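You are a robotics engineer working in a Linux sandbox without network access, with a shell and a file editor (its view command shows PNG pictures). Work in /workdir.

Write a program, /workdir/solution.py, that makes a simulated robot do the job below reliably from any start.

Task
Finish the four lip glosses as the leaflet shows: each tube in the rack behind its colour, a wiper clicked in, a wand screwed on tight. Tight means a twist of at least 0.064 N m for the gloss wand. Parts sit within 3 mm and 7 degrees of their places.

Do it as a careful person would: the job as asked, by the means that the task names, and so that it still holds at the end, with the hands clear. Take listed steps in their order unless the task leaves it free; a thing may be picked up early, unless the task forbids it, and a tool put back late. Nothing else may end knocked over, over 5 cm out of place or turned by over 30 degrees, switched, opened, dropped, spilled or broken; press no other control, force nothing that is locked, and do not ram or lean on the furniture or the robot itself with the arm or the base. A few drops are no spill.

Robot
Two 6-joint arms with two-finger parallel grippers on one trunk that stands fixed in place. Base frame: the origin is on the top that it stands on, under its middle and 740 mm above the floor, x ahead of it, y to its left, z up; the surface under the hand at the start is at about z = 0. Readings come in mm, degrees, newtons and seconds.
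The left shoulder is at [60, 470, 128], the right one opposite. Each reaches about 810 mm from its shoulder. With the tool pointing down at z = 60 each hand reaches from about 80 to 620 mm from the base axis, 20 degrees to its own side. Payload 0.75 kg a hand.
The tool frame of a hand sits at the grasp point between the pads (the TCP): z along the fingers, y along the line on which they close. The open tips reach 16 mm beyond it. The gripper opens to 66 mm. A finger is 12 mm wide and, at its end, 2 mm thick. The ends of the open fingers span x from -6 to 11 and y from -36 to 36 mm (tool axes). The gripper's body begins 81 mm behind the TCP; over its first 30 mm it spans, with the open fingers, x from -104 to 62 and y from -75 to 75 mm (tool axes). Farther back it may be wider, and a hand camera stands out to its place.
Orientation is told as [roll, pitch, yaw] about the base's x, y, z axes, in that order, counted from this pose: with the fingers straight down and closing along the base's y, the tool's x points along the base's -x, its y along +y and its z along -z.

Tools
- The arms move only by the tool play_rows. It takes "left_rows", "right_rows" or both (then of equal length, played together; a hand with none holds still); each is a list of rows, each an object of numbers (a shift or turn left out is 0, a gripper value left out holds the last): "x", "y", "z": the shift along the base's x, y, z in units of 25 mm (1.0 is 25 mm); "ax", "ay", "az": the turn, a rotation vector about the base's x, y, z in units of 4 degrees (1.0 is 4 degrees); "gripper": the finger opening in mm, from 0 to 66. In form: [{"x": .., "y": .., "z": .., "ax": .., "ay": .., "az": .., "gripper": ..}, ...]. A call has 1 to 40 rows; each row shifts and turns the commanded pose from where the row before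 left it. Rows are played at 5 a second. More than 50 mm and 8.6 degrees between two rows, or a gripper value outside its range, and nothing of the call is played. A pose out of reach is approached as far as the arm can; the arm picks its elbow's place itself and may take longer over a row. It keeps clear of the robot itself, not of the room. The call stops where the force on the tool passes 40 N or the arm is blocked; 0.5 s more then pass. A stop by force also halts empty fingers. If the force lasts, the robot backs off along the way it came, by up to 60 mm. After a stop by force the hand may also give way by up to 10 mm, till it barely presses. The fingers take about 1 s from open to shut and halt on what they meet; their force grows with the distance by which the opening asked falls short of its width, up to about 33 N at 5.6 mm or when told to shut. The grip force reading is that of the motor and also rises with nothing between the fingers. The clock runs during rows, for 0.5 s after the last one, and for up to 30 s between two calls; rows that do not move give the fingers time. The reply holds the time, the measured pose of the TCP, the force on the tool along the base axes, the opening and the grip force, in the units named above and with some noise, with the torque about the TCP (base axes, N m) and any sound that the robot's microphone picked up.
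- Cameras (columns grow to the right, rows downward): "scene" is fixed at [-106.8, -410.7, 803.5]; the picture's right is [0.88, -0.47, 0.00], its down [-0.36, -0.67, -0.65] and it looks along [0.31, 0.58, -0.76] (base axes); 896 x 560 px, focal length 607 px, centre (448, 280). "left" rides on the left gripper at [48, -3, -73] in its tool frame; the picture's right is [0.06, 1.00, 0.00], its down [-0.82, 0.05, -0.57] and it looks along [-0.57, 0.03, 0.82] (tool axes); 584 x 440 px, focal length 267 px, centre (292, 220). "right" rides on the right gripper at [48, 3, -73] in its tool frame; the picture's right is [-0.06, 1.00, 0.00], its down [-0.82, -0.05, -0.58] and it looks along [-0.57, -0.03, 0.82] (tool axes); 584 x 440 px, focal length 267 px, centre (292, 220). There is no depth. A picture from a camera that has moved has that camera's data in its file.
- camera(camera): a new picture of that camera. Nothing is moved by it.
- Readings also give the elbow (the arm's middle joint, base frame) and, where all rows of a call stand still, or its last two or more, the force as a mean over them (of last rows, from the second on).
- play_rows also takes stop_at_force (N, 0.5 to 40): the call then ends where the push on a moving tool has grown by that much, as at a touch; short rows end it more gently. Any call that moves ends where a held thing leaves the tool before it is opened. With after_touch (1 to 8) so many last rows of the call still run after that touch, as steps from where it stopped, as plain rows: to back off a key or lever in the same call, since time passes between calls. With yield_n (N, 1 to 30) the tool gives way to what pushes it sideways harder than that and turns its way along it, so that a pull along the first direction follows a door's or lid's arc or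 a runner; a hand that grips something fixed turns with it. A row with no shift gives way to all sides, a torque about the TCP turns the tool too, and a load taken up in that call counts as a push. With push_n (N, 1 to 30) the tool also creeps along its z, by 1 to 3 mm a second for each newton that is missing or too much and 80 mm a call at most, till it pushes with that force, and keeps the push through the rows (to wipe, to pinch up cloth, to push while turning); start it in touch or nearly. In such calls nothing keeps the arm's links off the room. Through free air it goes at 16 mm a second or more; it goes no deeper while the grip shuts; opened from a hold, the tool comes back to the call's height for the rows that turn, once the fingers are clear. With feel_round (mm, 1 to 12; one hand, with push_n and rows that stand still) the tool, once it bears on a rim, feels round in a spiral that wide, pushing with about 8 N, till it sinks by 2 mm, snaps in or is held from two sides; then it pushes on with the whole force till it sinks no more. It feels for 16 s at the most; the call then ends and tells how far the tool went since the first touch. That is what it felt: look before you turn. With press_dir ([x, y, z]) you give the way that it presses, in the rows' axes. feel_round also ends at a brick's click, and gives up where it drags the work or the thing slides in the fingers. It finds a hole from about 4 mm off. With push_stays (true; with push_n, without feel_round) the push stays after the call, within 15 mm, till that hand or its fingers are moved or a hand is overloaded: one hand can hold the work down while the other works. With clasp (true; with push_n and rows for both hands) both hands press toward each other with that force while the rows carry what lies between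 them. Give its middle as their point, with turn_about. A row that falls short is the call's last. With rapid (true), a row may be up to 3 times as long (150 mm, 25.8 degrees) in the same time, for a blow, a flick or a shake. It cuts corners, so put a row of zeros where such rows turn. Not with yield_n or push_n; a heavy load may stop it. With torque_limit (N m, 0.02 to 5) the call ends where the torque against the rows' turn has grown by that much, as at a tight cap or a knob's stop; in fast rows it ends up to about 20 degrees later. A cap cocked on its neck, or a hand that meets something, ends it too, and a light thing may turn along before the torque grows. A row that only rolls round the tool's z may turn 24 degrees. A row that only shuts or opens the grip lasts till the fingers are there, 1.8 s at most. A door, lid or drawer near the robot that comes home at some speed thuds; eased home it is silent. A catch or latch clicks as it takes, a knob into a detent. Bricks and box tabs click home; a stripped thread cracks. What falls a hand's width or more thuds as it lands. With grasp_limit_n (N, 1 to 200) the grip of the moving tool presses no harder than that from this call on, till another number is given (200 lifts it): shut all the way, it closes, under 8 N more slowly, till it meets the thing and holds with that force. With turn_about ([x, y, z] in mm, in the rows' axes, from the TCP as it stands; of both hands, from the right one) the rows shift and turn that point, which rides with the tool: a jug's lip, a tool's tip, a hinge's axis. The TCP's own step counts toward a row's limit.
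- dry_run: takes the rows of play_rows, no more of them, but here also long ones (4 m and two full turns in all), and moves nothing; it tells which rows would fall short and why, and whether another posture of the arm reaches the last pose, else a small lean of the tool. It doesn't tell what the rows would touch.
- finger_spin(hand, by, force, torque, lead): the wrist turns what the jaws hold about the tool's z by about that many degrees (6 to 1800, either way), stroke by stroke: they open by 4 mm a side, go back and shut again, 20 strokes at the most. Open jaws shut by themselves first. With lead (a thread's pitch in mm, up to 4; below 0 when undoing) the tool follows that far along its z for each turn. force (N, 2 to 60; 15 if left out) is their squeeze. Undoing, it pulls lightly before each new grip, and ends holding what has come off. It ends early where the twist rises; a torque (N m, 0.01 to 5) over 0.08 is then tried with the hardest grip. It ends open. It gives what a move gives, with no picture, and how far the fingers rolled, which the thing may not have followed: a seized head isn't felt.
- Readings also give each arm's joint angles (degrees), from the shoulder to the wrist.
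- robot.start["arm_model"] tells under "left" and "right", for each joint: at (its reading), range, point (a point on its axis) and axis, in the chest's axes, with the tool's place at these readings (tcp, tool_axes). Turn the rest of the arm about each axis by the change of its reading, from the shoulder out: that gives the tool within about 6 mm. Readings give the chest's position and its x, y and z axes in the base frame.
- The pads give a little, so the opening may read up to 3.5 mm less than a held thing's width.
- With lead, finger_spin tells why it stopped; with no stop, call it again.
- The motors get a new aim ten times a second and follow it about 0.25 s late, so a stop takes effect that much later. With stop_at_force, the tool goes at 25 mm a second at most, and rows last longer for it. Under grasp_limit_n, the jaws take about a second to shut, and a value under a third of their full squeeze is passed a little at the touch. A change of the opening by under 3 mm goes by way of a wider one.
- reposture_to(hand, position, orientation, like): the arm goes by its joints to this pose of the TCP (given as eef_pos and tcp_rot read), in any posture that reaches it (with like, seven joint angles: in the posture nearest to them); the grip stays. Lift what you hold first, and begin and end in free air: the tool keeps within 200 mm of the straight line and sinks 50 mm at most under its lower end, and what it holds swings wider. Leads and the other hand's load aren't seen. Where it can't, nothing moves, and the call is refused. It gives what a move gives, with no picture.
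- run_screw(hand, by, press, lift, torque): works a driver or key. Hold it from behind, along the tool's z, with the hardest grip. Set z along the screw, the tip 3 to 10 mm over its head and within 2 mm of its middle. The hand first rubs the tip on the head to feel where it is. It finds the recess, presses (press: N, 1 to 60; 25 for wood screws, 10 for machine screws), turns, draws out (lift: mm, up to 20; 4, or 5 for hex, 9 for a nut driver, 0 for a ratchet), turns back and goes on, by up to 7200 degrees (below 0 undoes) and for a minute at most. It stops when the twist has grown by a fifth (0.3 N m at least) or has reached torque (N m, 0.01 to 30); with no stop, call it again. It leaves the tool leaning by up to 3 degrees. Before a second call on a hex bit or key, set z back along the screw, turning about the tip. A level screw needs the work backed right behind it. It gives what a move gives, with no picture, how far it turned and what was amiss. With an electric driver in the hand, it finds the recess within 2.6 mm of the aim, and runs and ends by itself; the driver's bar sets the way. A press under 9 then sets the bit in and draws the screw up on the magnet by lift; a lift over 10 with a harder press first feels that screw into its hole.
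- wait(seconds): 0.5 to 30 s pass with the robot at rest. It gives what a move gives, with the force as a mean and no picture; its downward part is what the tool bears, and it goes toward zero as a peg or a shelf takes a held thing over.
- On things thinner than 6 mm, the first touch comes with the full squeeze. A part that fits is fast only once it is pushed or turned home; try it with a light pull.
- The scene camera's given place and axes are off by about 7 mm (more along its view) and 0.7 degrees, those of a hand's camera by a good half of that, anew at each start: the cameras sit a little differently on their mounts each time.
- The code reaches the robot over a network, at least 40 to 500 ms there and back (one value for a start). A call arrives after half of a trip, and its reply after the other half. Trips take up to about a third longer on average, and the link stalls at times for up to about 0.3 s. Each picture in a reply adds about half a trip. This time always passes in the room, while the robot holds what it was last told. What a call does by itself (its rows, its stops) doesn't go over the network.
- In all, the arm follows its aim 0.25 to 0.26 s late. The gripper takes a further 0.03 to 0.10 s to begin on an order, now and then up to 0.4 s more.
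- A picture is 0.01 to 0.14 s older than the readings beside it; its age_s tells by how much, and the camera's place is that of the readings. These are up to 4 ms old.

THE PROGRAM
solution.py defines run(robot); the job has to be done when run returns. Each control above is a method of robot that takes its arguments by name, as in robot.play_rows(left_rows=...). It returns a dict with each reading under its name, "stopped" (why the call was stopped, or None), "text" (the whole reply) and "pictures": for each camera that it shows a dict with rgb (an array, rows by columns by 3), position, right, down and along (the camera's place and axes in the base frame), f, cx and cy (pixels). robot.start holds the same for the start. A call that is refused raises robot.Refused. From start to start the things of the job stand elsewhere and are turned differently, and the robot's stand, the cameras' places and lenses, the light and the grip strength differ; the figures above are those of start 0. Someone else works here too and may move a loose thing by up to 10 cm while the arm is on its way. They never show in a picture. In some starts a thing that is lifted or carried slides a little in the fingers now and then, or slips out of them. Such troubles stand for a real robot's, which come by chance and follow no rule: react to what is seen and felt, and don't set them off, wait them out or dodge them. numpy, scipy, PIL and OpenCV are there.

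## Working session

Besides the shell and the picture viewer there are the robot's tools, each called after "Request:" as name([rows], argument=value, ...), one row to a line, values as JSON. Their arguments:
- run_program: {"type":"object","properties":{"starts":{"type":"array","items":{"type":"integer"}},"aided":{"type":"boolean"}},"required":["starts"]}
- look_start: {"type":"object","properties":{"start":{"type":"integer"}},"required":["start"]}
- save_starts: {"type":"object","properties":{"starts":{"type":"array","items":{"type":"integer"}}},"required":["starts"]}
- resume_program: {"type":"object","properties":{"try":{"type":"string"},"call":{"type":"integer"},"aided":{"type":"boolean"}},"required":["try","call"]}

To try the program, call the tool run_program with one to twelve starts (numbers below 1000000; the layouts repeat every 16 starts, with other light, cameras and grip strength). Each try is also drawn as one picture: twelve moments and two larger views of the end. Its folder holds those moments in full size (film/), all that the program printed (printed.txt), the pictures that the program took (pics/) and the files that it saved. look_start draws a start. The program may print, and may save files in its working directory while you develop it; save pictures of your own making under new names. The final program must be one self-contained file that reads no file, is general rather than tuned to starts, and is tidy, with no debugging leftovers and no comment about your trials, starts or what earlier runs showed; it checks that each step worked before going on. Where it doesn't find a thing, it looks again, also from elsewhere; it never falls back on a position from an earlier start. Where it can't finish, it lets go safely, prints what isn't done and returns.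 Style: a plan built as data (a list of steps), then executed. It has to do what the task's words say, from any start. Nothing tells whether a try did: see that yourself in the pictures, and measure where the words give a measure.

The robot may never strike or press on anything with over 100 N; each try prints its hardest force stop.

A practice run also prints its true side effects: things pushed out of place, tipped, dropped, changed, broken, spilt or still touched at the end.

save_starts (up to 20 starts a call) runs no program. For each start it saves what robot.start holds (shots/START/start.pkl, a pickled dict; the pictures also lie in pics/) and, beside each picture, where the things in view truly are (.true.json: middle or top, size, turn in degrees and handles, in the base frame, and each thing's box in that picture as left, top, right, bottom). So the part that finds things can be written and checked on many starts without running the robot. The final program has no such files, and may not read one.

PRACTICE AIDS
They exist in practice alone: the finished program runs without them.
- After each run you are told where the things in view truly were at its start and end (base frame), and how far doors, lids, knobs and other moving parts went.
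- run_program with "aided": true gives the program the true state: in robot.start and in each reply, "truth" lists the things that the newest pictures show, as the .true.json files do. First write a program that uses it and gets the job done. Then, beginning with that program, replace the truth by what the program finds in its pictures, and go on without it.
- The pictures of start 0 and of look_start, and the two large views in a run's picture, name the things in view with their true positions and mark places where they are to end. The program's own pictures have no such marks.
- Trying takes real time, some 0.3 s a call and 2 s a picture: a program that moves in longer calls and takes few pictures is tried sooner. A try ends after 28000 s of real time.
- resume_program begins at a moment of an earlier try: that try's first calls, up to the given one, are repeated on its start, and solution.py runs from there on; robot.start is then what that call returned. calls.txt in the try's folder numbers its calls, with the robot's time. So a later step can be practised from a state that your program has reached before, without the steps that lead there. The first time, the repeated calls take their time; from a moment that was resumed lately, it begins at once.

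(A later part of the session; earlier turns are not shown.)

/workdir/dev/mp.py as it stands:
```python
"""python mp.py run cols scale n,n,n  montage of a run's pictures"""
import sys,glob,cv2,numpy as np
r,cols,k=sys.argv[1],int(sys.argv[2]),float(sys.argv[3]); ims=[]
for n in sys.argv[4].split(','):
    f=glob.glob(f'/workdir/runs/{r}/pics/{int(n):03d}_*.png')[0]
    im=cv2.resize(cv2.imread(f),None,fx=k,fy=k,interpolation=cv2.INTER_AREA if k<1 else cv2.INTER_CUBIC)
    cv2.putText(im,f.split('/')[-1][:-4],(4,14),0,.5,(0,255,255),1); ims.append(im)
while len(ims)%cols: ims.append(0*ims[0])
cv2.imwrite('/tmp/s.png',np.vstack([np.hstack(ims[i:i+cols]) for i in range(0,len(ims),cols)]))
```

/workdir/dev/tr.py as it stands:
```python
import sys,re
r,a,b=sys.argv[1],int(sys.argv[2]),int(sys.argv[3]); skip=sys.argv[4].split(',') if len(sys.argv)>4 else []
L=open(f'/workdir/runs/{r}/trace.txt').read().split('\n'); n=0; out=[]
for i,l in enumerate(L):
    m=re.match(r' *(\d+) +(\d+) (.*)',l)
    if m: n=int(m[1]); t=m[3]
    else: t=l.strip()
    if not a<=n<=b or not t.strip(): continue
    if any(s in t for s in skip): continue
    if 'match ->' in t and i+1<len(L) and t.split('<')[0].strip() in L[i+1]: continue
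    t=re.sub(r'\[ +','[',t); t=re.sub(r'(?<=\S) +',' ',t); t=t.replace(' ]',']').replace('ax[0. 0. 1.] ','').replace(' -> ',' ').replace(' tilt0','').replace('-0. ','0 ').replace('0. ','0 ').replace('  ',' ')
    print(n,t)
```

```bash
cd /workdir/dev; export OMP_NUM_THREADS=1; ls -la ../runs/025_*/rec.pkl | awk '{print $5,$9}'; python tr.py 025_start109 0 260 'settle,grip,match ' | cut -c1-170 | head -70; ls ../runs/025_start109/pics | grep png | head -30 | tr '\n' ' '
```

```text
103143350 ../runs/025_start108/rec.pkl
309908313 ../runs/025_start109/rec.pkl
80085158 ../runs/025_start110/rec.pkl
71343931 ../runs/025_start111/rec.pkl
17578933 ../runs/025_start112/rec.pkl
110868507 ../runs/025_start113/rec.pkl
109132837 ../runs/025_start114/rec.pkl
84031370 ../runs/025_start117/rec.pkl
45149481 ../runs/025_start119/rec.pkl
22083120 ../runs/025_start132/rec.pkl
43257860 ../runs/025_start135/rec.pkl
43452132 ../runs/025_start148/rec.pkl
0 FAULT plan {'tube': (2, 1, 1), 'wiper': (3, 2, 0.7), 'wand': (0, 1, 0.6)}
0 survey 0
52 survey RAISED Trouble('the leaflet is not in the pictures')
52 survey 0
104 survey RAISED Trouble('a tray is not in the pictures')
104 survey 20
155 survey RAISED Trouble('the leaflet is not in the pictures')
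155 survey -20
206  match_stray [<wand [323.3 -423.6 12.1] ax[0.94 -0.33 -0.13] err[-9.2 -1.8 5.] tilt91> 0.59]
206  match_stray [<wand [265.4 -241.1 83.] ax[0.01 0.01 1.] err[-6. -6.4 -8.]> 0.61]
206  match_stray [<wand [261.3 -293.4 86.7] ax[0.01 0.02 1.] err[-5. -5. -4.3]> 0.42]
206  match_stray [<wand [273. -184.3 89.8] ax[0.03 0.02 1.] err[-4.1 -4. -1.2]> 0.47]
206  match_stray [<wand [265.4 -241. 83.] ax[0.01 0.01 1.] err[-6.1 -6.4 -8.]> 0.61]
206  match_stray [<wand [323.2 -423.6 12.3] ax[0.94 -0.33 -0.13] err[-9.3 -1.8 5.3] tilt91> 0.60]
206  examine wand [265.2 -241.2 65.]
214   match_stray [<wand [267.9 -239.4 87.] ax[0.05 0.06 1.] err[-5.1 -6.7 -3.9]> 0.37]
214   match_stray [<wand [269.6 -237.7 82.9] ax[-0.02 -0.03 1.] err[-0.5 -1.5 -8.]> 0.35]
214   match_stray [<wand [264.7 -240.9 103.2] ax[-0.03 -0.07 1.] err[-5.3 -3.1 12.3]> 0.04]
214  examine 3 views, last loose <wiper [216.5 180.3 26.7] err[-8.5 -5.7 -0.3]>
214  examine wand [306.4 -417.7 14.6]
220   match_stray [<wand [324.1 -425.5 9.1] ax[0.89 -0.41 -0.2] err[-6.6 -0.4 4.7] tilt91> 0.39]
220   match_stray [<wand [324.1 -425.5 9.1] ax[0.89 -0.41 -0.2] err[-6.5 -0.4 4.8] tilt91> 0.39]
220  examine 3 views, last loose <wiper [216.5 180.3 26.7] err[-8.5 -5.7 -0.3]>
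220  examine wand [272.5 -184.6 71.8]
226   match_stray [<wand [273.8 -186.5 83.4] ax[0.02 0.02 1.] err[-3.1 -6.3 -7.6]> 0.49]
226   match_stray [<wand [252.1 -178.8 53.] ax[-0.95 0.32 0.05] err[13. -10.1 -0.9]> 0.32]
226   match_stray [<wand [273.8 -186.6 83.5] ax[0.02 0.02 1.] err[-3.2 -6.3 -7.5]> 0.49]
226  examine 3 views, last loose <wiper [216.5 180.3 26.7] err[-8.5 -5.7 -0.3]>
226  examine wand [261.2 -293.7 68.7]
232   match_stray [<wand [262.6 -294.9 84.8] ax[0.03 0 1.] err[-4.7 -6.1 -6.2]> 0.57]
232  examine 3 views, last loose <wand [262.6 -294.9 84.8] ax[0.03 0 1.] err[-4.7 -6.1 -6.2]>
232  match_stray [<wand [325.4 -425.9 10.7] ax[0.94 -0.34 -0.05] err[-7.2 -3.5 0.7] tilt91> 0.50]
232  match_stray [<wand [269. -236.7 88.] ax[0.03 -0.02 1.] err[-3.1 -0.9 -2.9]> 0.40]
232  match_stray [<wand [273.3 -186.7 98.1] ax[0.01 0.01 1.] err[-3.1 -6.1 7.2]> 0.09]
232  match_stray [<wand [259.5 -226.2 52.8] ax[-0.48 0.88 0.05] err[7.3 -25.3 -1.]> 0.20]
232  match_stray [<wand [273.5 -183.4 83.] ax[0.02 0 1.] err[-3.1 -2.4 -8.]> 0.38]
232  match_stray [<wand [266.8 70.6 38.] ax[-0.51 0.86 -0.03] err[10.7 218. -12.9]> 0.03]
232 survey 
232 <rack [281.6 23.5 0.] err[-12.4 -7.5 -0.5]>
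232 <tube tray [269.9 263. 0.] ax[0 0 1.] err[-7.1 -7. 2.5]>
232 <wand tray [282.3 -267.6 0.] err[-6.7 -4.6 -14.5]>
232 <leaflet [424. 44. 0.] err[-111. -4. -119.5]>
232 <tube pink [315.2 236.6 62.9] err[-7.8 -7.4 -1.6]>
232 <tube orange [312.8 344.6 63.2] err[-6.2 -7.4 -1.3]>
232 <tube red [316.2 182.4 63.1] err[-8.8 -7.6 -1.4]>
232 <tube purple [314. 290.6 63.] err[-7. -7.4 -1.5]>
232 <wiper [214.3 288.3 26.5] err[-6.7 -5.7 -0.5]>
232 <wiper [213.2 342.4 26.4] err[-5.8 -5.6 -0.6]>
232 <wiper [215.4 234.2 27.] err[-7.6 -5.8 -0.]>
232 <wiper [216.5 180.3 26.7] err[-8.5 -5.7 -0.3]>
232 <wand [262.6 -294.9 84.8] ax[0.03 0 1.] err[-4.7 -6.1 -6.2]> stray
232 [0.21 0.01 -0.5 2.91 1.52 0.39 0.13 0.06 0 -0.04 -1.22 -1.46 -4.64 0.01 0.17 -0.1]
232 [0.64 0.79 0.83 -1.32 -1.37 -0.04 -0.12 0.13 0 0.04 -1.44 -0.51 2.89 0.31 -0.18 0.18]
232 mount tube pink
232  choose_grasp cost 6.4 left <tube pink [315.2 236.6 62.9] err[-7.8 -7.4 -1.6]> lean 20 spin 0 n1 open 33
232  take cost 6.4 left <tube pink [315.2 236.6 62.9] err[-7.8 -7.4 -1.6]> lean 20 spin 0 n1 open 33
245  find_seat left pink
247   check_load P[-5.2 0.1 -9.4][-0.35 0 -0.94]
247   see_rack P[281.6 23.2 -0.7][0 0 1.]
249   check_load P[-5.2 0.1 -9.4][-0.35 0 -0.94]
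249   see_rack P[282.1 23.3 -1.1][0 0 1.]
249  see_seat P[325.8 -42.1 62.8][0 0 1.]
256  let_in False off [1.5 -0.3 16.8]
259   check_load P[-5.2 0.1 -9.3][-0.36 0 -0.93]
259   see_rack P[282.4 23.2 -1.4][0 0 1.]
259  see_seat P[326. -42.2 62.5][0 0 1.]
000_left.png 000_right.png 000_scene.png 004_left.png 006_left.png 009_left.png 011_left.png 014_left.png 016_left.png 019_left.png 022_left.png 026_right.png 029_right.png 032_right.png 034_right.png 037_right.png 039_right.png 042_right.png 045_right.png 048_right.png 051_right.png 055_right.png 058_right.png 062_left.png 064_left.png 067_left.png 069_left.png 072_left.png 074_left.png 077_left.png 
```

```bash
cd /workdir/dev; python mp.py 025_start109 4 0.68 $(ls ../runs/025_start109/pics | grep png | grep -v ^000 | sort -n | head -16 | sed 's/_.*//' | paste -sd,)
```

```text
(no output)
```

View /tmp/s.png

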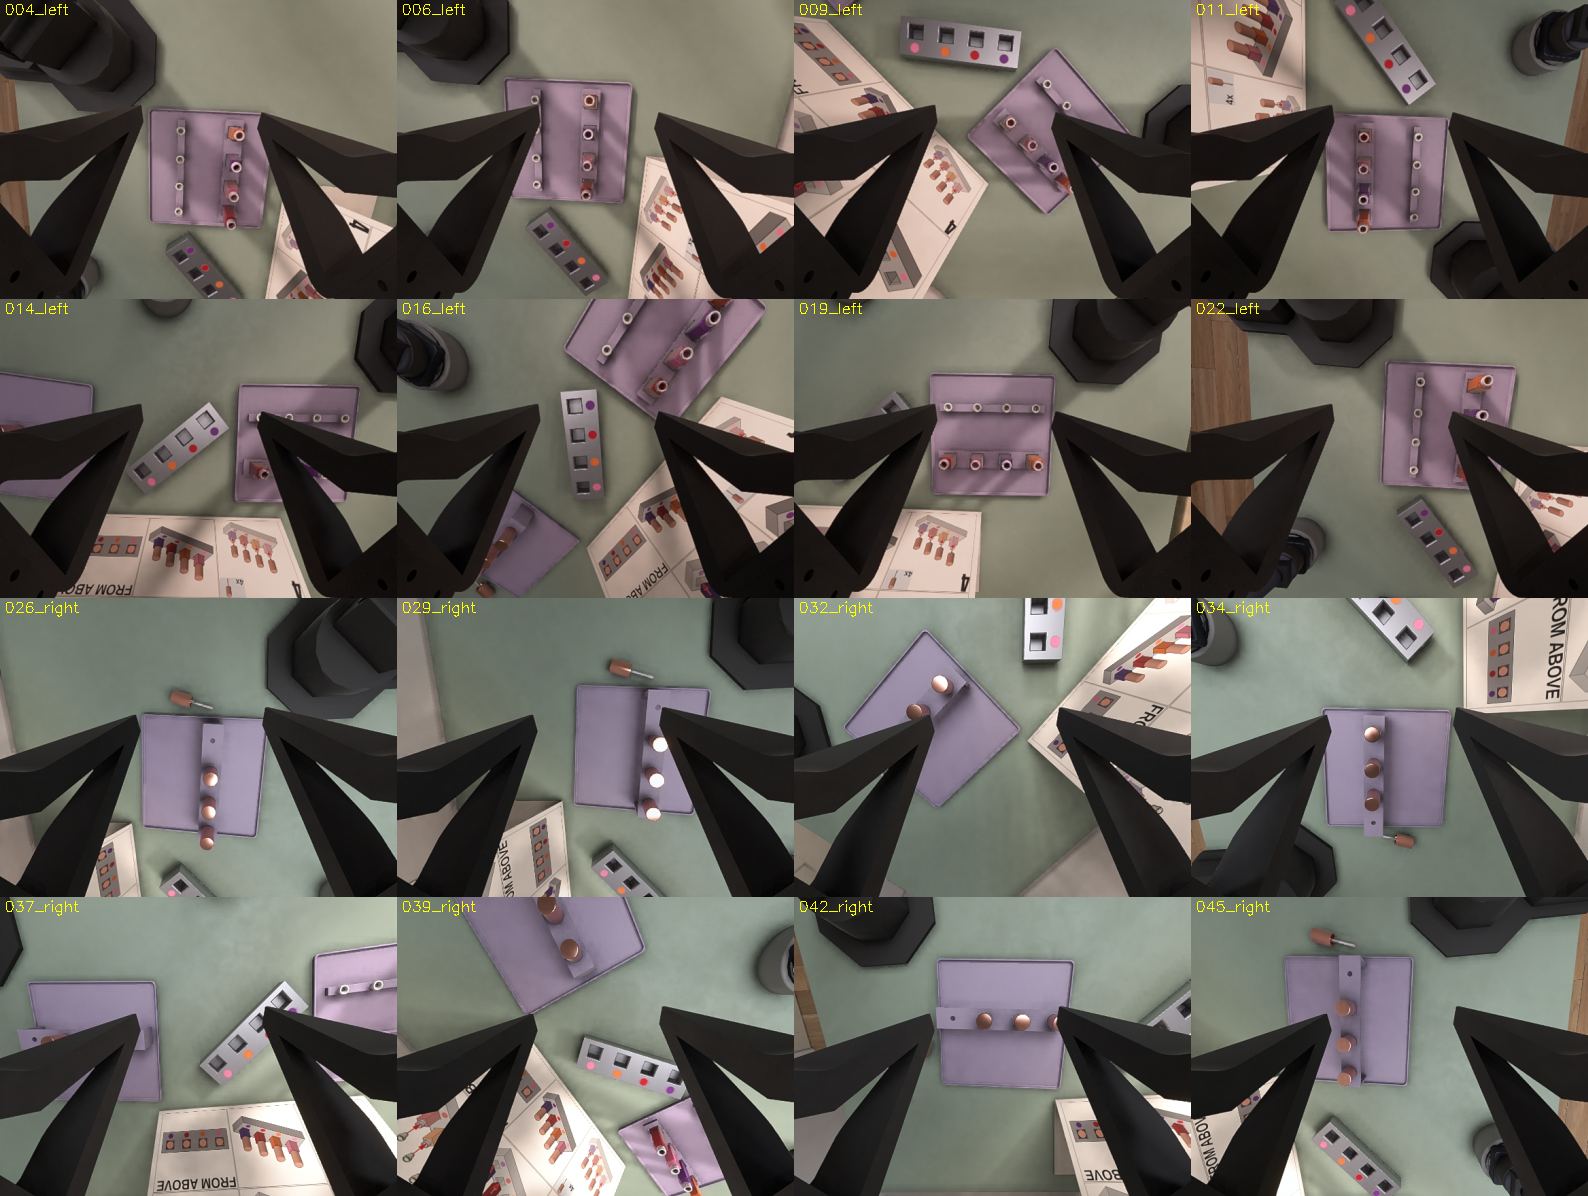

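```bash
cd /workdir; ls; ls src; wc -l src/*; ls dev | head -150
```

```text
dev
pics
runs
shots
solution.py
src
start0
10_base.py
20_arm.py
30_view.py
40_calibration.py
45_things.py
50_find.py
60_room.py
70_bench.py
80_carry.py
85_finish.py
90_plan.py
  167 src/10_base.py
  223 src/20_arm.py
  180 src/30_view.py
  122 src/40_calibration.py
   96 src/45_things.py
  245 src/50_find.py
  183 src/60_room.py
  270 src/70_bench.py
  329 src/80_carry.py
  107 src/85_finish.py
   51 src/90_plan.py
 1973 total
__pycache__
a.py
build.py
crop.py
e1.py
e2.py
e3.py
e4.py
e5.py
e6.py
ed.py
geo.py
gloss.py
gloss018.py
kin.py
lay.py
lib0.py
lint.py
mp.py
rack0.py
rec.py
rp.py
sheet.py
solution_022_final.py
src_018
src_022
sv.py
t1.py
t10.py
t11.py
t12.py
t13.py
t14.py
t15.py
t16.py
t17.py
t18.py
t2.py
t20.py
t21.py
t22.py
t23.py
t3.py
t30.py
t31.py
t32.py
t33.py
t34.py
t35.py
t36.py
t37.py
t38.py
t39.py
t4.py
t40.py
t41.py
t42.py
t43.py
t44.py
t45.py
t46.py
t47.py
t5.py
t50.py
t51.py
t52.py
t53.py
t54.py
t55.py
t56.py
t57.py
t58.py
t59.py
t6.py
t60.py
t61.py
t62.py
t63.py
t64.py
t65.py
t66.py
t67.py
t68.py
t69.py
t7.py
t70.py
t71.py
t72.py
t73.py
t74.py
t75.py
t76.py
t77.py
t78.py
t79.py
t8.py
t9.py
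tr.py
trace.py
trace_fault.py
trace_stand.py
tw.py
vw.py
```

```bash
cd /workdir; cat src/10_base.py src/20_arm.py src/30_view.py
```

```text
"""Assemble four lip glosses: tubes into the rack, wipers into the tubes, wands screwed on.

Lengths are in mm, angles in degrees, places in the robot's base frame.
"""
import collections
import contextlib
import copy
import itertools
import operator

import cv2
import numpy as np
from scipy.spatial.transform import Rotation

UP = np.array([0.0, 0.0, 1.0])
FINGERS_DOWN = np.diag([-1.0, 1.0, -1.0])
by_cost, by_score = operator.itemgetter(0), operator.itemgetter(-1)


class Trouble(Exception):
    """A step did not work out; the text tells what was seen or felt."""


class NoWay(Trouble):
    """A hand cannot get to a pose, and has not set out."""


# ---------------------------------------------------------------- geometry

def turn(vector):
    return Rotation.from_rotvec(np.array(vector, float), degrees=True).as_matrix()


def turn_of(matrix):
    return Rotation.from_matrix(matrix).as_rotvec(degrees=True)


def about_z(angle):
    return turn([0, 0, angle])


def norm(vector):
    return np.linalg.norm(vector, axis=-1)


def unit(vector):
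    return vector / (norm(vector)[..., None] + 1e-12)


def heading(vector):
    return np.degrees(np.arctan2(vector[1], vector[0]))


def wrap(angle, period=360.0):
    return (angle + period / 2) % period - period / 2


def angle_between(a, b):
    return np.degrees(np.arccos(np.clip(unit(a) @ unit(b), -1, 1)))


def at_height(point, z):
    return np.array([point[0], point[1], z], float)


def hand_axes(facing, lean=0.0):
    """Tool axes with the camera looking toward `facing` and the fingers leaning that way."""
    return about_z(facing) @ turn([0, -lean, 0]) @ FINGERS_DOWN


def straightened(axes, lean):
    """Tool axes that are tipped toward fingers down until they lean by no more than this."""
    return turn(unit(np.cross(axes[:, 2], -UP)) * max(0, angle_between(axes[:, 2], -UP) - lean)) @ axes


class Pose:
    """A place and a set of axes."""

    def __init__(self, place, axes=None):
        self.place = np.array(place, float)
        self.axes = np.eye(3) if axes is None else np.array(axes, float)

    def __matmul__(self, other):
        return Pose(self.outer(other.place), self.axes @ other.axes)

    @property
    def axis(self):
        return self.axes[:, 2]

    def inverse(self):
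        return Pose(-self.place @ self.axes, self.axes.T)

    def outer(self, points):
        return np.asarray(points, float) @ self.axes.T + self.place

    def inner(self, points):
        return (np.asarray(points, float) - self.place) @ self.axes

    def shifted(self, shift):
        return Pose(self.place + shift, self.axes)

    def spun(self, angle):
        return Pose(self.place, self.axes @ about_z(angle))

    def nudged(self, change):
        return Pose(self.place + change[:3], turn(change[3:]) @ self.axes)

    def change_to(self, other):
        return np.r_[other.place - self.place, turn_of(other.axes @ self.axes.T)]


def stack(poses):
    """Many poses as one, for the kinematics."""
    return Pose([pose.place for pose in poses], [pose.axes for pose in poses])


def ring(radius, *heights):
    angles = np.linspace(0, 2 * np.pi, 32, endpoint=False)
    return np.array([[radius * np.cos(a), radius * np.sin(a), z] for z in heights for a in angles])


def box(xs, ys, zs):
    return np.array(list(itertools.product(xs, ys, zs)), float)


def block(xs, ys, zs, rounded=False):
    """A box, or the upright cylinder within it: the pose of its middle, its half sizes, and which it is."""
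    spans = np.array([xs, ys, zs], float)
    return Pose(spans.mean(1)), np.ptp(spans, axis=1) / 2, rounded


def rod(radius, zs, x=0.0, y=0.0):
    return block((x - radius, x + radius), (y - radius, y + radius), zs, True)


def placed(blocks, pose):
    return [(pose @ middle, half, rounded) for middle, half, rounded in blocks]


class Solids:
    """Blocks that stand in the way of a hand or of a line of sight."""

    def __init__(self, blocks):
        poses, halves, rounded = zip(*blocks)
        self.halves, self.rounded = np.array(halves, np.float32).T, np.array(rounded)
        self.axes = np.array([pose.axes for pose in poses], np.float32).transpose(1, 2, 0).reshape(3, -1)
        self.origins = np.array([pose.inverse().place for pose in poses], np.float32).T

    def inner(self, points):
        flat = np.asarray(points, np.float32).reshape(-1, 3) @ self.axes
        return flat.reshape(np.shape(points)[:-1] + self.origins.shape) + self.origins

    def distance(self, points):
        """From each point to the nearest block; below zero inside one."""
        spans = np.abs(self.inner(points))
        spans[..., 0, self.rounded] = np.hypot(spans[..., 0, self.rounded], spans[..., 1, self.rounded])
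        spans[..., 1, self.rounded] = 0
        beyond = spans - self.halves
        return (np.sqrt((np.maximum(beyond, 0) ** 2).sum(-2)) + np.minimum(beyond.max(-2), 0)).min(-1)

    def hide(self, eye, points):
        """Whether a block lies between the eye and each point, by more than a graze."""
        start = self.inner(eye)
        way = self.inner(points + 3 * unit(eye - points)) - start + 1e-4
        first, second = (-self.halves - start) / way, (self.halves - start) / way
        enters, leaves = np.minimum(first, second).max(-2), np.maximum(first, second).min(-2)
        return ((enters < leaves) & (enters < 1) & (leaves > 0)).any(-1)
# ---------------------------------------------------------------- arms

JOINTS = [0, 1, 3, 4, 5, 6]
LINKS = np.array([[0, 0, 0], [59.5, 0, 300], [0, 0, 200], [0, 0, 100], [0, 0, 104.8], [0, 0, 95]])
LAG = np.array([0.26, 0.48, 0.38, 0.12, 0.05, 0.18])      # by which a joint trails its command
MOUNTS = {"left": Pose([48, -2.87, -73], turn([-28.11, -26.48, 83.59])),
          "right": Pose([48, 2.87, -73], turn([-26.86, -28.55, 90.17]))}
OFFSET, SAG, BASE, LENS = slice(0, 6), slice(6, 8), slice(8, 10), slice(10, 16)
SPREAD = np.array([3, 3, 3, 3, 3, 3, 0.25, 0.25, 0.5, 0.5, 4, 4, 4, 0.4, 0.4, 0.4])
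OPEN = 66.0
STRETCHED, FOLDED = 24.0, 158.0      # the least and the most bend of the elbow at which the arm is used


def eased(steps):
    """Shares of a way, in at least so many steps, that start and end gently."""
    t = np.linspace(0, 1, int(np.nan_to_num(steps) * 1.3) + 3)[1:]
    return (t + t * t * (3 - 2 * t)) / 2


class Chain:
    """The kinematics of one arm: waist, shoulder, elbow, and a wrist whose three axes meet in a point."""

    def __init__(self, model, chest):
        self.shoulder = np.array(model["point"][1]) + chest
        self.limits = np.array(model["range"])[JOINTS] + [4, -4]
        self.limits[3:5] = [-150, 150], [15, self.limits[4, 1]]      # well clear of a flip of the wrist
        self.limits[2, 1] = min(self.limits[2, 1], FOLDED)
        self.sense = np.sign(model["axis"][0][2])
        self.axes = np.array([[0, 0, self.sense], [0, 1, 0]])[[0, 1, 1, 0, 1, 0]]
        self.cross = np.cross(np.eye(3), self.axes[:, None])

    def forward(self, q):
        """Tool place, tool axes, joint points and joint axes, for one posture or a stack of them."""
        angles = np.radians(q)[..., None, None]
        turns = np.eye(3) + np.sin(angles) * self.cross + (1 - np.cos(angles)) * (self.cross @ self.cross)
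        frame = np.broadcast_to(np.eye(3), turns.shape[:-3] + (3, 3))
        place, points, axes = self.shoulder + frame @ np.zeros(3), [], []
        for j in range(6):
            points.append(place)
            axes.append(frame @ self.axes[j])
            frame = frame @ turns[..., j, :, :]
            place = place + frame @ LINKS[j]
        return place, frame, np.stack(points, -2), np.stack(axes, -2)

    def pose(self, q):
        return Pose(*self.forward(q)[:2])

    def inverse(self, place, axes):
        """The elbow-up joint angles for a tool pose or a stack of them; not numbers where it is too far."""
        reach = place - axes @ LINKS[4:].sum(0) - self.shoulder
        upper, fore = norm(LINKS[1]), norm(LINKS[2] + LINKS[3])
        crank, waist = np.arctan2(LINKS[1, 0], LINKS[1, 2]), np.arctan2(reach[..., 1], reach[..., 0])
        cosine = (norm(reach) ** 2 - upper ** 2 - fore ** 2) / (2 * upper * fore)
        bend = np.arccos(np.where(np.abs(cosine) < 1, cosine, np.nan))
        rise = np.arctan2(norm(reach[..., :2]), reach[..., 2]) - np.arctan2(np.sin(bend), upper / fore + cosine)
        forearm = Rotation.from_euler("ZY", np.stack([waist, np.nan_to_num(rise + bend)], -1)).as_matrix()
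        rest = np.swapaxes(forearm, -1, -2) @ axes
        twist, roll = np.arctan2(rest[..., 1, 2], rest[..., 0, 2]), np.arctan2(rest[..., 2, 1], -rest[..., 2, 0])
        angles = [waist, rise - crank, bend + crank, twist, np.arccos(np.clip(rest[..., 2, 2], -1, 1)), roll]
        return np.degrees(np.stack(angles, -1)) * self.axes.sum(1)

    def allows(self, q):
        return np.all((q > self.limits[:, 0]) & (q < self.limits[:, 1]), -1) & (q[..., 2] > STRETCHED)

    def aim(self, q):
        """The pose to command for a posture: the soft joints hang below their command under the arm's weight."""
        place, _, points, axes = self.forward(q)
        elbow, wrist, tool = ((axes * np.cross(point - points, UP)).sum(1) for point in (points[2], points[4], place))
        droop = np.array([0, 1.02 * elbow[1] + 0.58 * wrist[1], 0.77 * wrist[2], 0.9 * tool[3], 0.9 * tool[4], 0])
        return self.pose(q + droop / 400)

    def jacobian(self, q, point):
        """How a point that rides on the tool shifts and turns with each joint."""
        place, frame, points, axes = self.forward(q)
        shifts = np.radians(np.cross(axes, place + frame @ np.array(point, float) - points))
        return np.vstack([shifts.T, axes.T])


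class Arm:
    """One arm: where it truly is, given its readings and the calibration, and how to move it."""

    def __init__(self, robot, name):
        self.robot, self.name = robot, name
        self.side = 1 if name == "left" else -1
        self.chain = Chain(robot.start["arm_model"][name], np.array(robot.start["chest position"]).round())
        self.shoulder = self.chain.shoulder
        self.errors = np.zeros(len(SPREAD))
        self.lead = np.zeros(6)
        self.mat_colours = []
        self.snaps = 0
        self.load = None      # the part in the fingers, with its pose in the tool's axes
        self.read(robot.start)
        self.picture_bias = self.tool_in(robot.start["pictures"][name]).place - self.reading.place

    def read(self, reply):
        angles = Rotation.from_euler("xyz", reply[self.name + "_tcp_rot"], degrees=True)
        self.reading = Pose(reply[self.name + "_eef_pos"], angles.as_matrix() @ FINGERS_DOWN)
        self.q = self.chain.inverse(self.reading.place, self.reading.axes)
        self.width, self.force = reply[self.name + "_width"], reply[self.name + "_contact_force"]

    def hear(self, reply):
        self.snaps += "snap" in str(reply.get("heard"))
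        return reply

    def tool_in(self, picture):
        axes = Rotation.from_matrix(np.array([picture["right"], picture["down"], picture["along"]]).T)
        return Pose(picture["position"], axes.as_matrix()) @ MOUNTS[self.name].inverse()

    def look(self):
        picture = self.hear(self.robot.camera(camera=self.name))["pictures"][self.name]
        tool = self.tool_in(picture)
        return View(self, self.chain.inverse(tool.place - self.picture_bias, tool.axes), picture)

    def joint_errors(self, q, errors):
        """What the joints truly have beyond their readings: fixed offsets and a sag under weight."""
        points = self.chain.forward(q)[2]
        outward = unit((points[..., 4, :] - points[..., 1, :]) * [1, 1, 0])[..., None, :]
        levers = ((points[..., 5:6, :] - points[..., 1:3, :]) * outward).sum(-1) / 400
        sag = np.zeros(np.shape(q))
        sag[..., 1:3] = errors[SAG] * levers
        return errors[OFFSET] + sag

    def tool_at(self, q, errors):
        place, axes = self.chain.forward(q + self.joint_errors(q, errors))[:2]
        return place + np.r_[errors[BASE], 0], axes

    def mount(self, errors=None):
        return MOUNTS[self.name].nudged((self.errors if errors is None else errors)[LENS])

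    def pose(self, q=None):
        return Pose(*self.tool_at(self.q if q is None else q, self.errors))

    def joints_for(self, goal):
        """The readings at which the tool is truly at the goal, or at each of a stack of goals."""
        q = self.chain.inverse(goal.place - np.r_[self.errors[BASE], 0], goal.axes)
        return q - self.joint_errors(q - self.errors[OFFSET], self.errors)

    def call(self, rows, **options):
        reply = self.hear(self.robot.play_rows(**{self.name + "_rows": rows}, **options))
        self.read(reply)
        return reply["stopped"]

    def play(self, path, width=None, touching=False, **options):
        """Lead the joints along a path of readings, each commanded ahead by its lag. Tells why it stopped.

        What a move falls short by is made up in the next one, unless the tool may be touching something.
        """
        if not np.isfinite(path).all():
            raise Trouble(f"the {self.name} arm does not reach that far")
        start, last, lead = self.q, self.q, self.lead
        command, rows = self.chain.aim(start + lead), []
        for q in path:
            lead = np.where(np.abs(q - last) > 0.02, np.sign(q - last) * LAG, np.clip(lead, -0.6 * LAG, 0.6 * LAG))
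            target = self.chain.aim(q + lead)
            change = command.change_to(target)
            pieces = int(max(norm(change[:3]) / 48, norm(change[3:]) / 8.4)) + 1
            row = dict(zip(("x", "y", "z", "ax", "ay", "az"), (change / [25, 25, 25, 4, 4, 4] / pieces).tolist()))
            if width is not None:
                row["gripper"] = float(width)
            rows += [row] * pieces
            command, last = target, q
        rows.append({"x": 0.0})
        for i in range(0, len(rows), 40):
            stopped = self.call(rows[i:i + 40], **options)
            if stopped:
                self.lead = np.zeros(6)
                return stopped
        moved = ((self.q - start) * np.sign(lead) > 0.3) & (np.abs(lead) == LAG)
        trailing = last + lead - self.q
        self.lead = trailing if touching else np.where(moved, lead, np.clip(trailing, -LAG, LAG))
        return None

    def follow(self, path, width=None, touching=False):
        stopped = self.play(path, width, touching)
        if stopped:
            raise Trouble(f"the {self.name} arm was stopped: {stopped}")

    def line(self, q, goal, step=30.0):
        """A path that takes the tool straight from a posture to the goal."""
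        start = self.pose(q)
        change = start.change_to(goal)
        shares = eased(max(norm(change[:3]) / step, norm(change[3:]) / 6))
        return np.array([self.joints_for(start.nudged(share * change)) for share in shares])

    def sweep(self, q, end):
        """A path on which all joints turn evenly from one posture to another."""
        apart = self.pose(q).change_to(self.pose(end))
        return q + np.outer(eased(max(norm(apart[:3]) / 40, np.abs(end - q).max() / 7)), end - q)

    def go(self, goal, step=30.0, width=None):
        self.follow(self.line(self.q, goal, step), width)

    def miss(self, goal, point):
        pose = self.pose()
        return np.r_[goal.outer(point) - pose.outer(point), pose.change_to(goal)[3:]]

    def settle(self, goal, point, across=0.7, height=1.0, angle=1.5, tries=8):
        """Work a point of the tool onto its goal, by the readings, or until it stands on something."""
        tolerance = np.array([across, height, angle])
        for _ in range(tries):
            step, miss = self.joints_for(goal) - self.q, self.miss(goal, point)
            if np.all([norm(miss[:2]), abs(miss[2]), norm(miss[3:])] < tolerance) or miss[2] < 0 < self.force[2] - 10:
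                break
            if norm(miss[:3]) < 2.5 and norm(miss[3:]) < angle:
                step = self.trim(miss, point, np.repeat(tolerance, [2, 1, 3]))
            self.follow(self.q + np.outer(eased(norm(miss[:3]) / 8), step))

    def trim(self, miss, point, tolerance):
        """The joint step for a last small miss: few joints, and none turned back without need."""
        jacobian = self.chain.jacobian(self.q + self.errors[OFFSET], point) / tolerance[:, None]
        wanted, best = miss / tolerance, (np.inf, None)
        for used in list(itertools.product((False, True), repeat=6))[1:]:
            used, step = np.array(used), np.zeros(6)
            step[used] = np.linalg.lstsq(jacobian[:, used], wanted, rcond=None)[0]
            scatter = (0.03 + 0.06 * np.abs(np.sign(step) * LAG - self.lead)) * used
            cost = norm(jacobian @ step - wanted) ** 2 + ((jacobian * scatter) ** 2).sum()
            if cost < best[0]:
                best = (cost, step)
        return best[1]

    def grip(self, width, squeeze=200):
        self.call([{"gripper": float(width)}, {"x": 0.0}], grasp_limit_n=squeeze)
        return self.width
# ---------------------------------------------------------------- pictures

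MAT = np.array([116, 130, 116], np.float32)      # pictures are balanced to give the mat this colour


def light(rgb):
    return rgb[..., 1]


def dark(rgb):
    return -rgb[..., 1]


def green(rgb):
    return rgb[..., 1] - (rgb[..., 0] + rgb[..., 2]) / 2


def not_green(rgb):
    return -green(rgb)


def copper(rgb):
    return rgb[..., 0] - rgb[..., 2] + np.maximum(rgb[..., 1] - 200, 0)


def vivid(rgb):
    return np.maximum(rgb[..., 0], rgb[..., 2]) - rgb[..., 1]


def any_colour(rgb):
    """Every change of colour counts as an edge."""
    return rgb


def share(channel, rgb):
    """A colour channel as a share of the brightness, so that shade does not change it."""
    return channel(rgb) / (rgb.max(-1) + 15)


def finger(width, side, back):
    """Corners of a finger in tool axes, from its tip to `back` mm behind it."""
    tip = np.array([[8.3, -0.17, 16.07], [-1.38, -0.17, 16.07], [8.3, 1.91, 16.07], [-1.38, 1.91, 16.07]])
    taper = np.array([[0.202, 0.1, -1], [-0.359, 0.1, -1], [0.202, 0.434, -1], [-0.359, 0.434, -1]])
    return (np.vstack([tip, tip + back * taper]) + [0, width / 2, 0]) * [1, side, 1]


class View:
    """A picture of a hand's camera, with the joint readings at which it was taken."""

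    def __init__(self, arm, q, picture):
        self.arm, self.q, self.width = arm, q, arm.width
        self.focal, self.middle = picture["f"], np.array([picture["cx"], picture["cy"]]) - 0.5
        rgb = picture["rgb"].astype(np.float32)
        few = rgb[::4, ::4].reshape(-1, 3)
        mat = few[(share(green, few) > 0.035) & (light(few) > 60)]
        if len(mat) > 500:
            arm.mat_colours.append(np.median(mat, 0))
        glare = np.clip((rgb.min(-1, keepdims=True) - 215) / 40, 0, 1)
        self.rgb = rgb * (MAT / np.median(arm.mat_colours or [MAT], 0)).astype(np.float32) * (1 - glare) + 255 * glare
        self.errors = None
        self.aim()

    def aim(self):
        """Bring the camera's pose, and what the fingers hide, up to date with the calibration."""
        if self.errors is self.arm.errors:
            return
        self.errors, self.tool = self.arm.errors, self.arm.pose(self.q)
        self.camera = self.tool @ self.arm.mount()
        self.hidden = np.zeros(self.rgb.shape[:2], np.uint8)
        for side in (1, -1):
            knuckle = box((-45, 19), side * (self.width / 2 + np.array([8, 90])), (-30, -45))
            for solid in (finger(self.width, side, 66), knuckle):
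                self.hidden |= self.silhouette(self.tool.outer(solid))
        self.hidden = cv2.dilate(self.hidden, np.ones((7, 7)))

    def pixels(self, points):
        seen = self.camera.inner(points)
        return seen[..., :2] / np.maximum(seen[..., 2:], 5) * self.focal + self.middle

    def rays(self, pixels):
        slopes = (np.asarray(pixels, float) - self.middle) / self.focal
        return unit(np.concatenate([slopes, np.ones_like(slopes[..., :1])], -1) @ self.camera.axes.T)

    def hit(self, pixels, z):
        """Where the rays through these pixels meet the level z."""
        rays = self.rays(pixels)
        return self.camera.place + rays * (z - self.camera.place[2]) / np.minimum(rays[..., 2:], -0.05)

    def sample(self, pixels, image=None):
        image = self.rgb if image is None else image
        grid = np.reshape(pixels, (-1, np.shape(pixels)[-2], 2)).astype(np.float32)
        values = cv2.remap(image, grid, None, cv2.INTER_LINEAR, borderMode=cv2.BORDER_REPLICATE)
        return values.reshape(np.shape(pixels)[:-1] + image.shape[2:])

    def shows(self, pixels, margin=3, fingers=True):
        inside = np.all((pixels > margin) & (pixels < np.array(self.rgb.shape[1::-1]) - 1 - margin), -1)
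        return inside & (self.sample(pixels, self.hidden) == 0) if fingers else inside

    def silhouette(self, points):
        hull = cv2.convexHull(np.clip(self.pixels(points) * 16, -1e5, 1e5).round().astype(np.int32))
        return cv2.fillConvexPoly(np.zeros(self.rgb.shape[:2], np.uint8), hull, 1, shift=4)

    def outline(self, points):
        """Points round the outline of a convex solid, and the outward directions there in the picture."""
        pixels = self.pixels(points)
        first = cv2.convexHull(pixels.astype(np.float32), returnPoints=False)[:, 0]
        second = np.roll(first, -1)
        sides = pixels[second] - pixels[first]
        ends = np.r_[0, np.cumsum(norm(sides))]
        marks = np.linspace(0, ends[-1], int(np.clip(ends[-1] / 2.5, 16, 120)), endpoint=False)
        side, part = np.divmod(np.interp(marks, ends, np.arange(len(ends))), 1)
        side = side.astype(int) % len(first)
        along = points[first][side] + part[:, None] * (points[second] - points[first])[side]
        return along, unit(sides[side]) @ [[0, -1], [1, 0]]

    def edges(self, pixels, normals, channel, reach):
        """Seek, along each normal, the step by which the channel falls outward. Gives offsets and sizes."""
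        offsets = np.arange(-reach - 1.5, reach + 1.6, 0.5)
        lines = pixels[:, None] + normals[:, None] * offsets[:, None]
        beside = (normals @ [[0, 0.8], [-0.8, 0]])[:, None]
        profile = channel(self.sample(lines - beside) + self.sample(lines) + self.sample(lines + beside)) / 3
        fall = profile[:, :-2] - profile[:, 2:]
        fall = cv2.GaussianBlur(fall, (5, 1), 1.0)
        if fall.ndim == 3:
            fall = norm(fall) / 2
        before, here, after = fall[:, :-2], fall[:, 1:-1], fall[:, 2:]
        peaks = here * (here >= before) * (here >= after) * np.exp(-(offsets[2:-2] / (1.2 * reach)) ** 2)
        best = np.arange(len(pixels)), peaks.argmax(1)
        bend = np.minimum(before - 2 * here + after, -1e-6)[best]
        offset = offsets[2:-2][best[1]] + 0.25 * np.clip((before - after)[best] / bend, -2, 2)
        return offset, np.where(peaks[best] > 0, here[best], 0)

    def trace(self, shape, pose, reach, screens=None, fingers=True):
        """Match a shape's outlines with edges: its points, their edges' pixels, normals and strengths, a count."""
        pieces = []
        for solid, channel in shape:
            thick = np.ptp(solid[:, 2]) > 0
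            if thick or unit(self.camera.place - pose.place) @ pose.axis > 0.2:
                points, normals = self.outline(pose.outer(solid))
                pieces.append((points, self.pixels(points), normals, channel, thick))
        found, framed, count = [np.zeros((0, 8))], 0, 0
        for points, pixels, normals, channel, thick in pieces:
            shown = self.shows(pixels, fingers=fingers)
            for _, rim, outward, _, covers in pieces:
                if thick and covers and rim is not pixels:
                    shown &= ((pixels[:, None] - rim) * outward).sum(-1).max(1) > 1
            framed += shown.sum()
            if screens:
                shown &= ~screens.hide(self.camera.place, points)
            offset, size = self.edges(pixels, normals, channel, reach)
            good = shown & (size > 1.5)
            found.append(np.c_[pose.inner(points), pixels + normals * offset[:, None], normals, size][good])
            count += shown.sum()
        found, count = np.vstack(found), max(count, 0.4 * framed)      # a glimpse of an outline proves little
        return found[:, :3], found[:, 3:5], found[:, 5:7], np.minimum(found[:, 7] / 7, 1), count


def fit(views, shape, guess, spread, reaches=(6, 4, 2.5, 2), screens=None, fingers=True):
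    """Fit a shape's pose to pictures. `spread` tells how far it may shift and turn in its own axes.

    Gives the pose and the share of the outline that lies on edges.
    """
    spread, change, pose = np.array(spread, float), np.zeros(6), guess
    for reach in reaches:
        traces = [view.trace(shape, pose, reach, screens, fingers) for view in views]
        strengths = np.concatenate([trace[3] for trace in traces])
        for _ in range(3):
            misses, slopes = [], []
            for view, (points, pixels, normals, _, _) in zip(views, traces):
                seen = view.camera.inner(pose.outer(points))
                across = (normals * seen[:, :2]).sum(1) / seen[:, 2]
                push = np.c_[normals, -across] * view.focal / seen[:, 2:] @ view.camera.axes.T @ guess.axes
                lever = points @ pose.axes.T @ guess.axes
                slopes.append(np.c_[push, np.radians(np.cross(lever, push))] * spread)
                misses.append(((pixels - view.middle) * normals).sum(1) - across * view.focal)
            misses, slopes = np.concatenate(misses), np.vstack(slopes)
            weighted = slopes.T * strengths / (1 + (misses * 3 / reach) ** 2)
            change += np.linalg.solve(weighted @ slopes + np.eye(6), weighted @ misses - change)
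            pose = guess @ Pose((change * spread)[:3], turn((change * spread)[3:]))
    return pose, strengths @ np.exp(-misses ** 2 / 1.5) / max(sum(trace[4] for trace in traces), 12)
```

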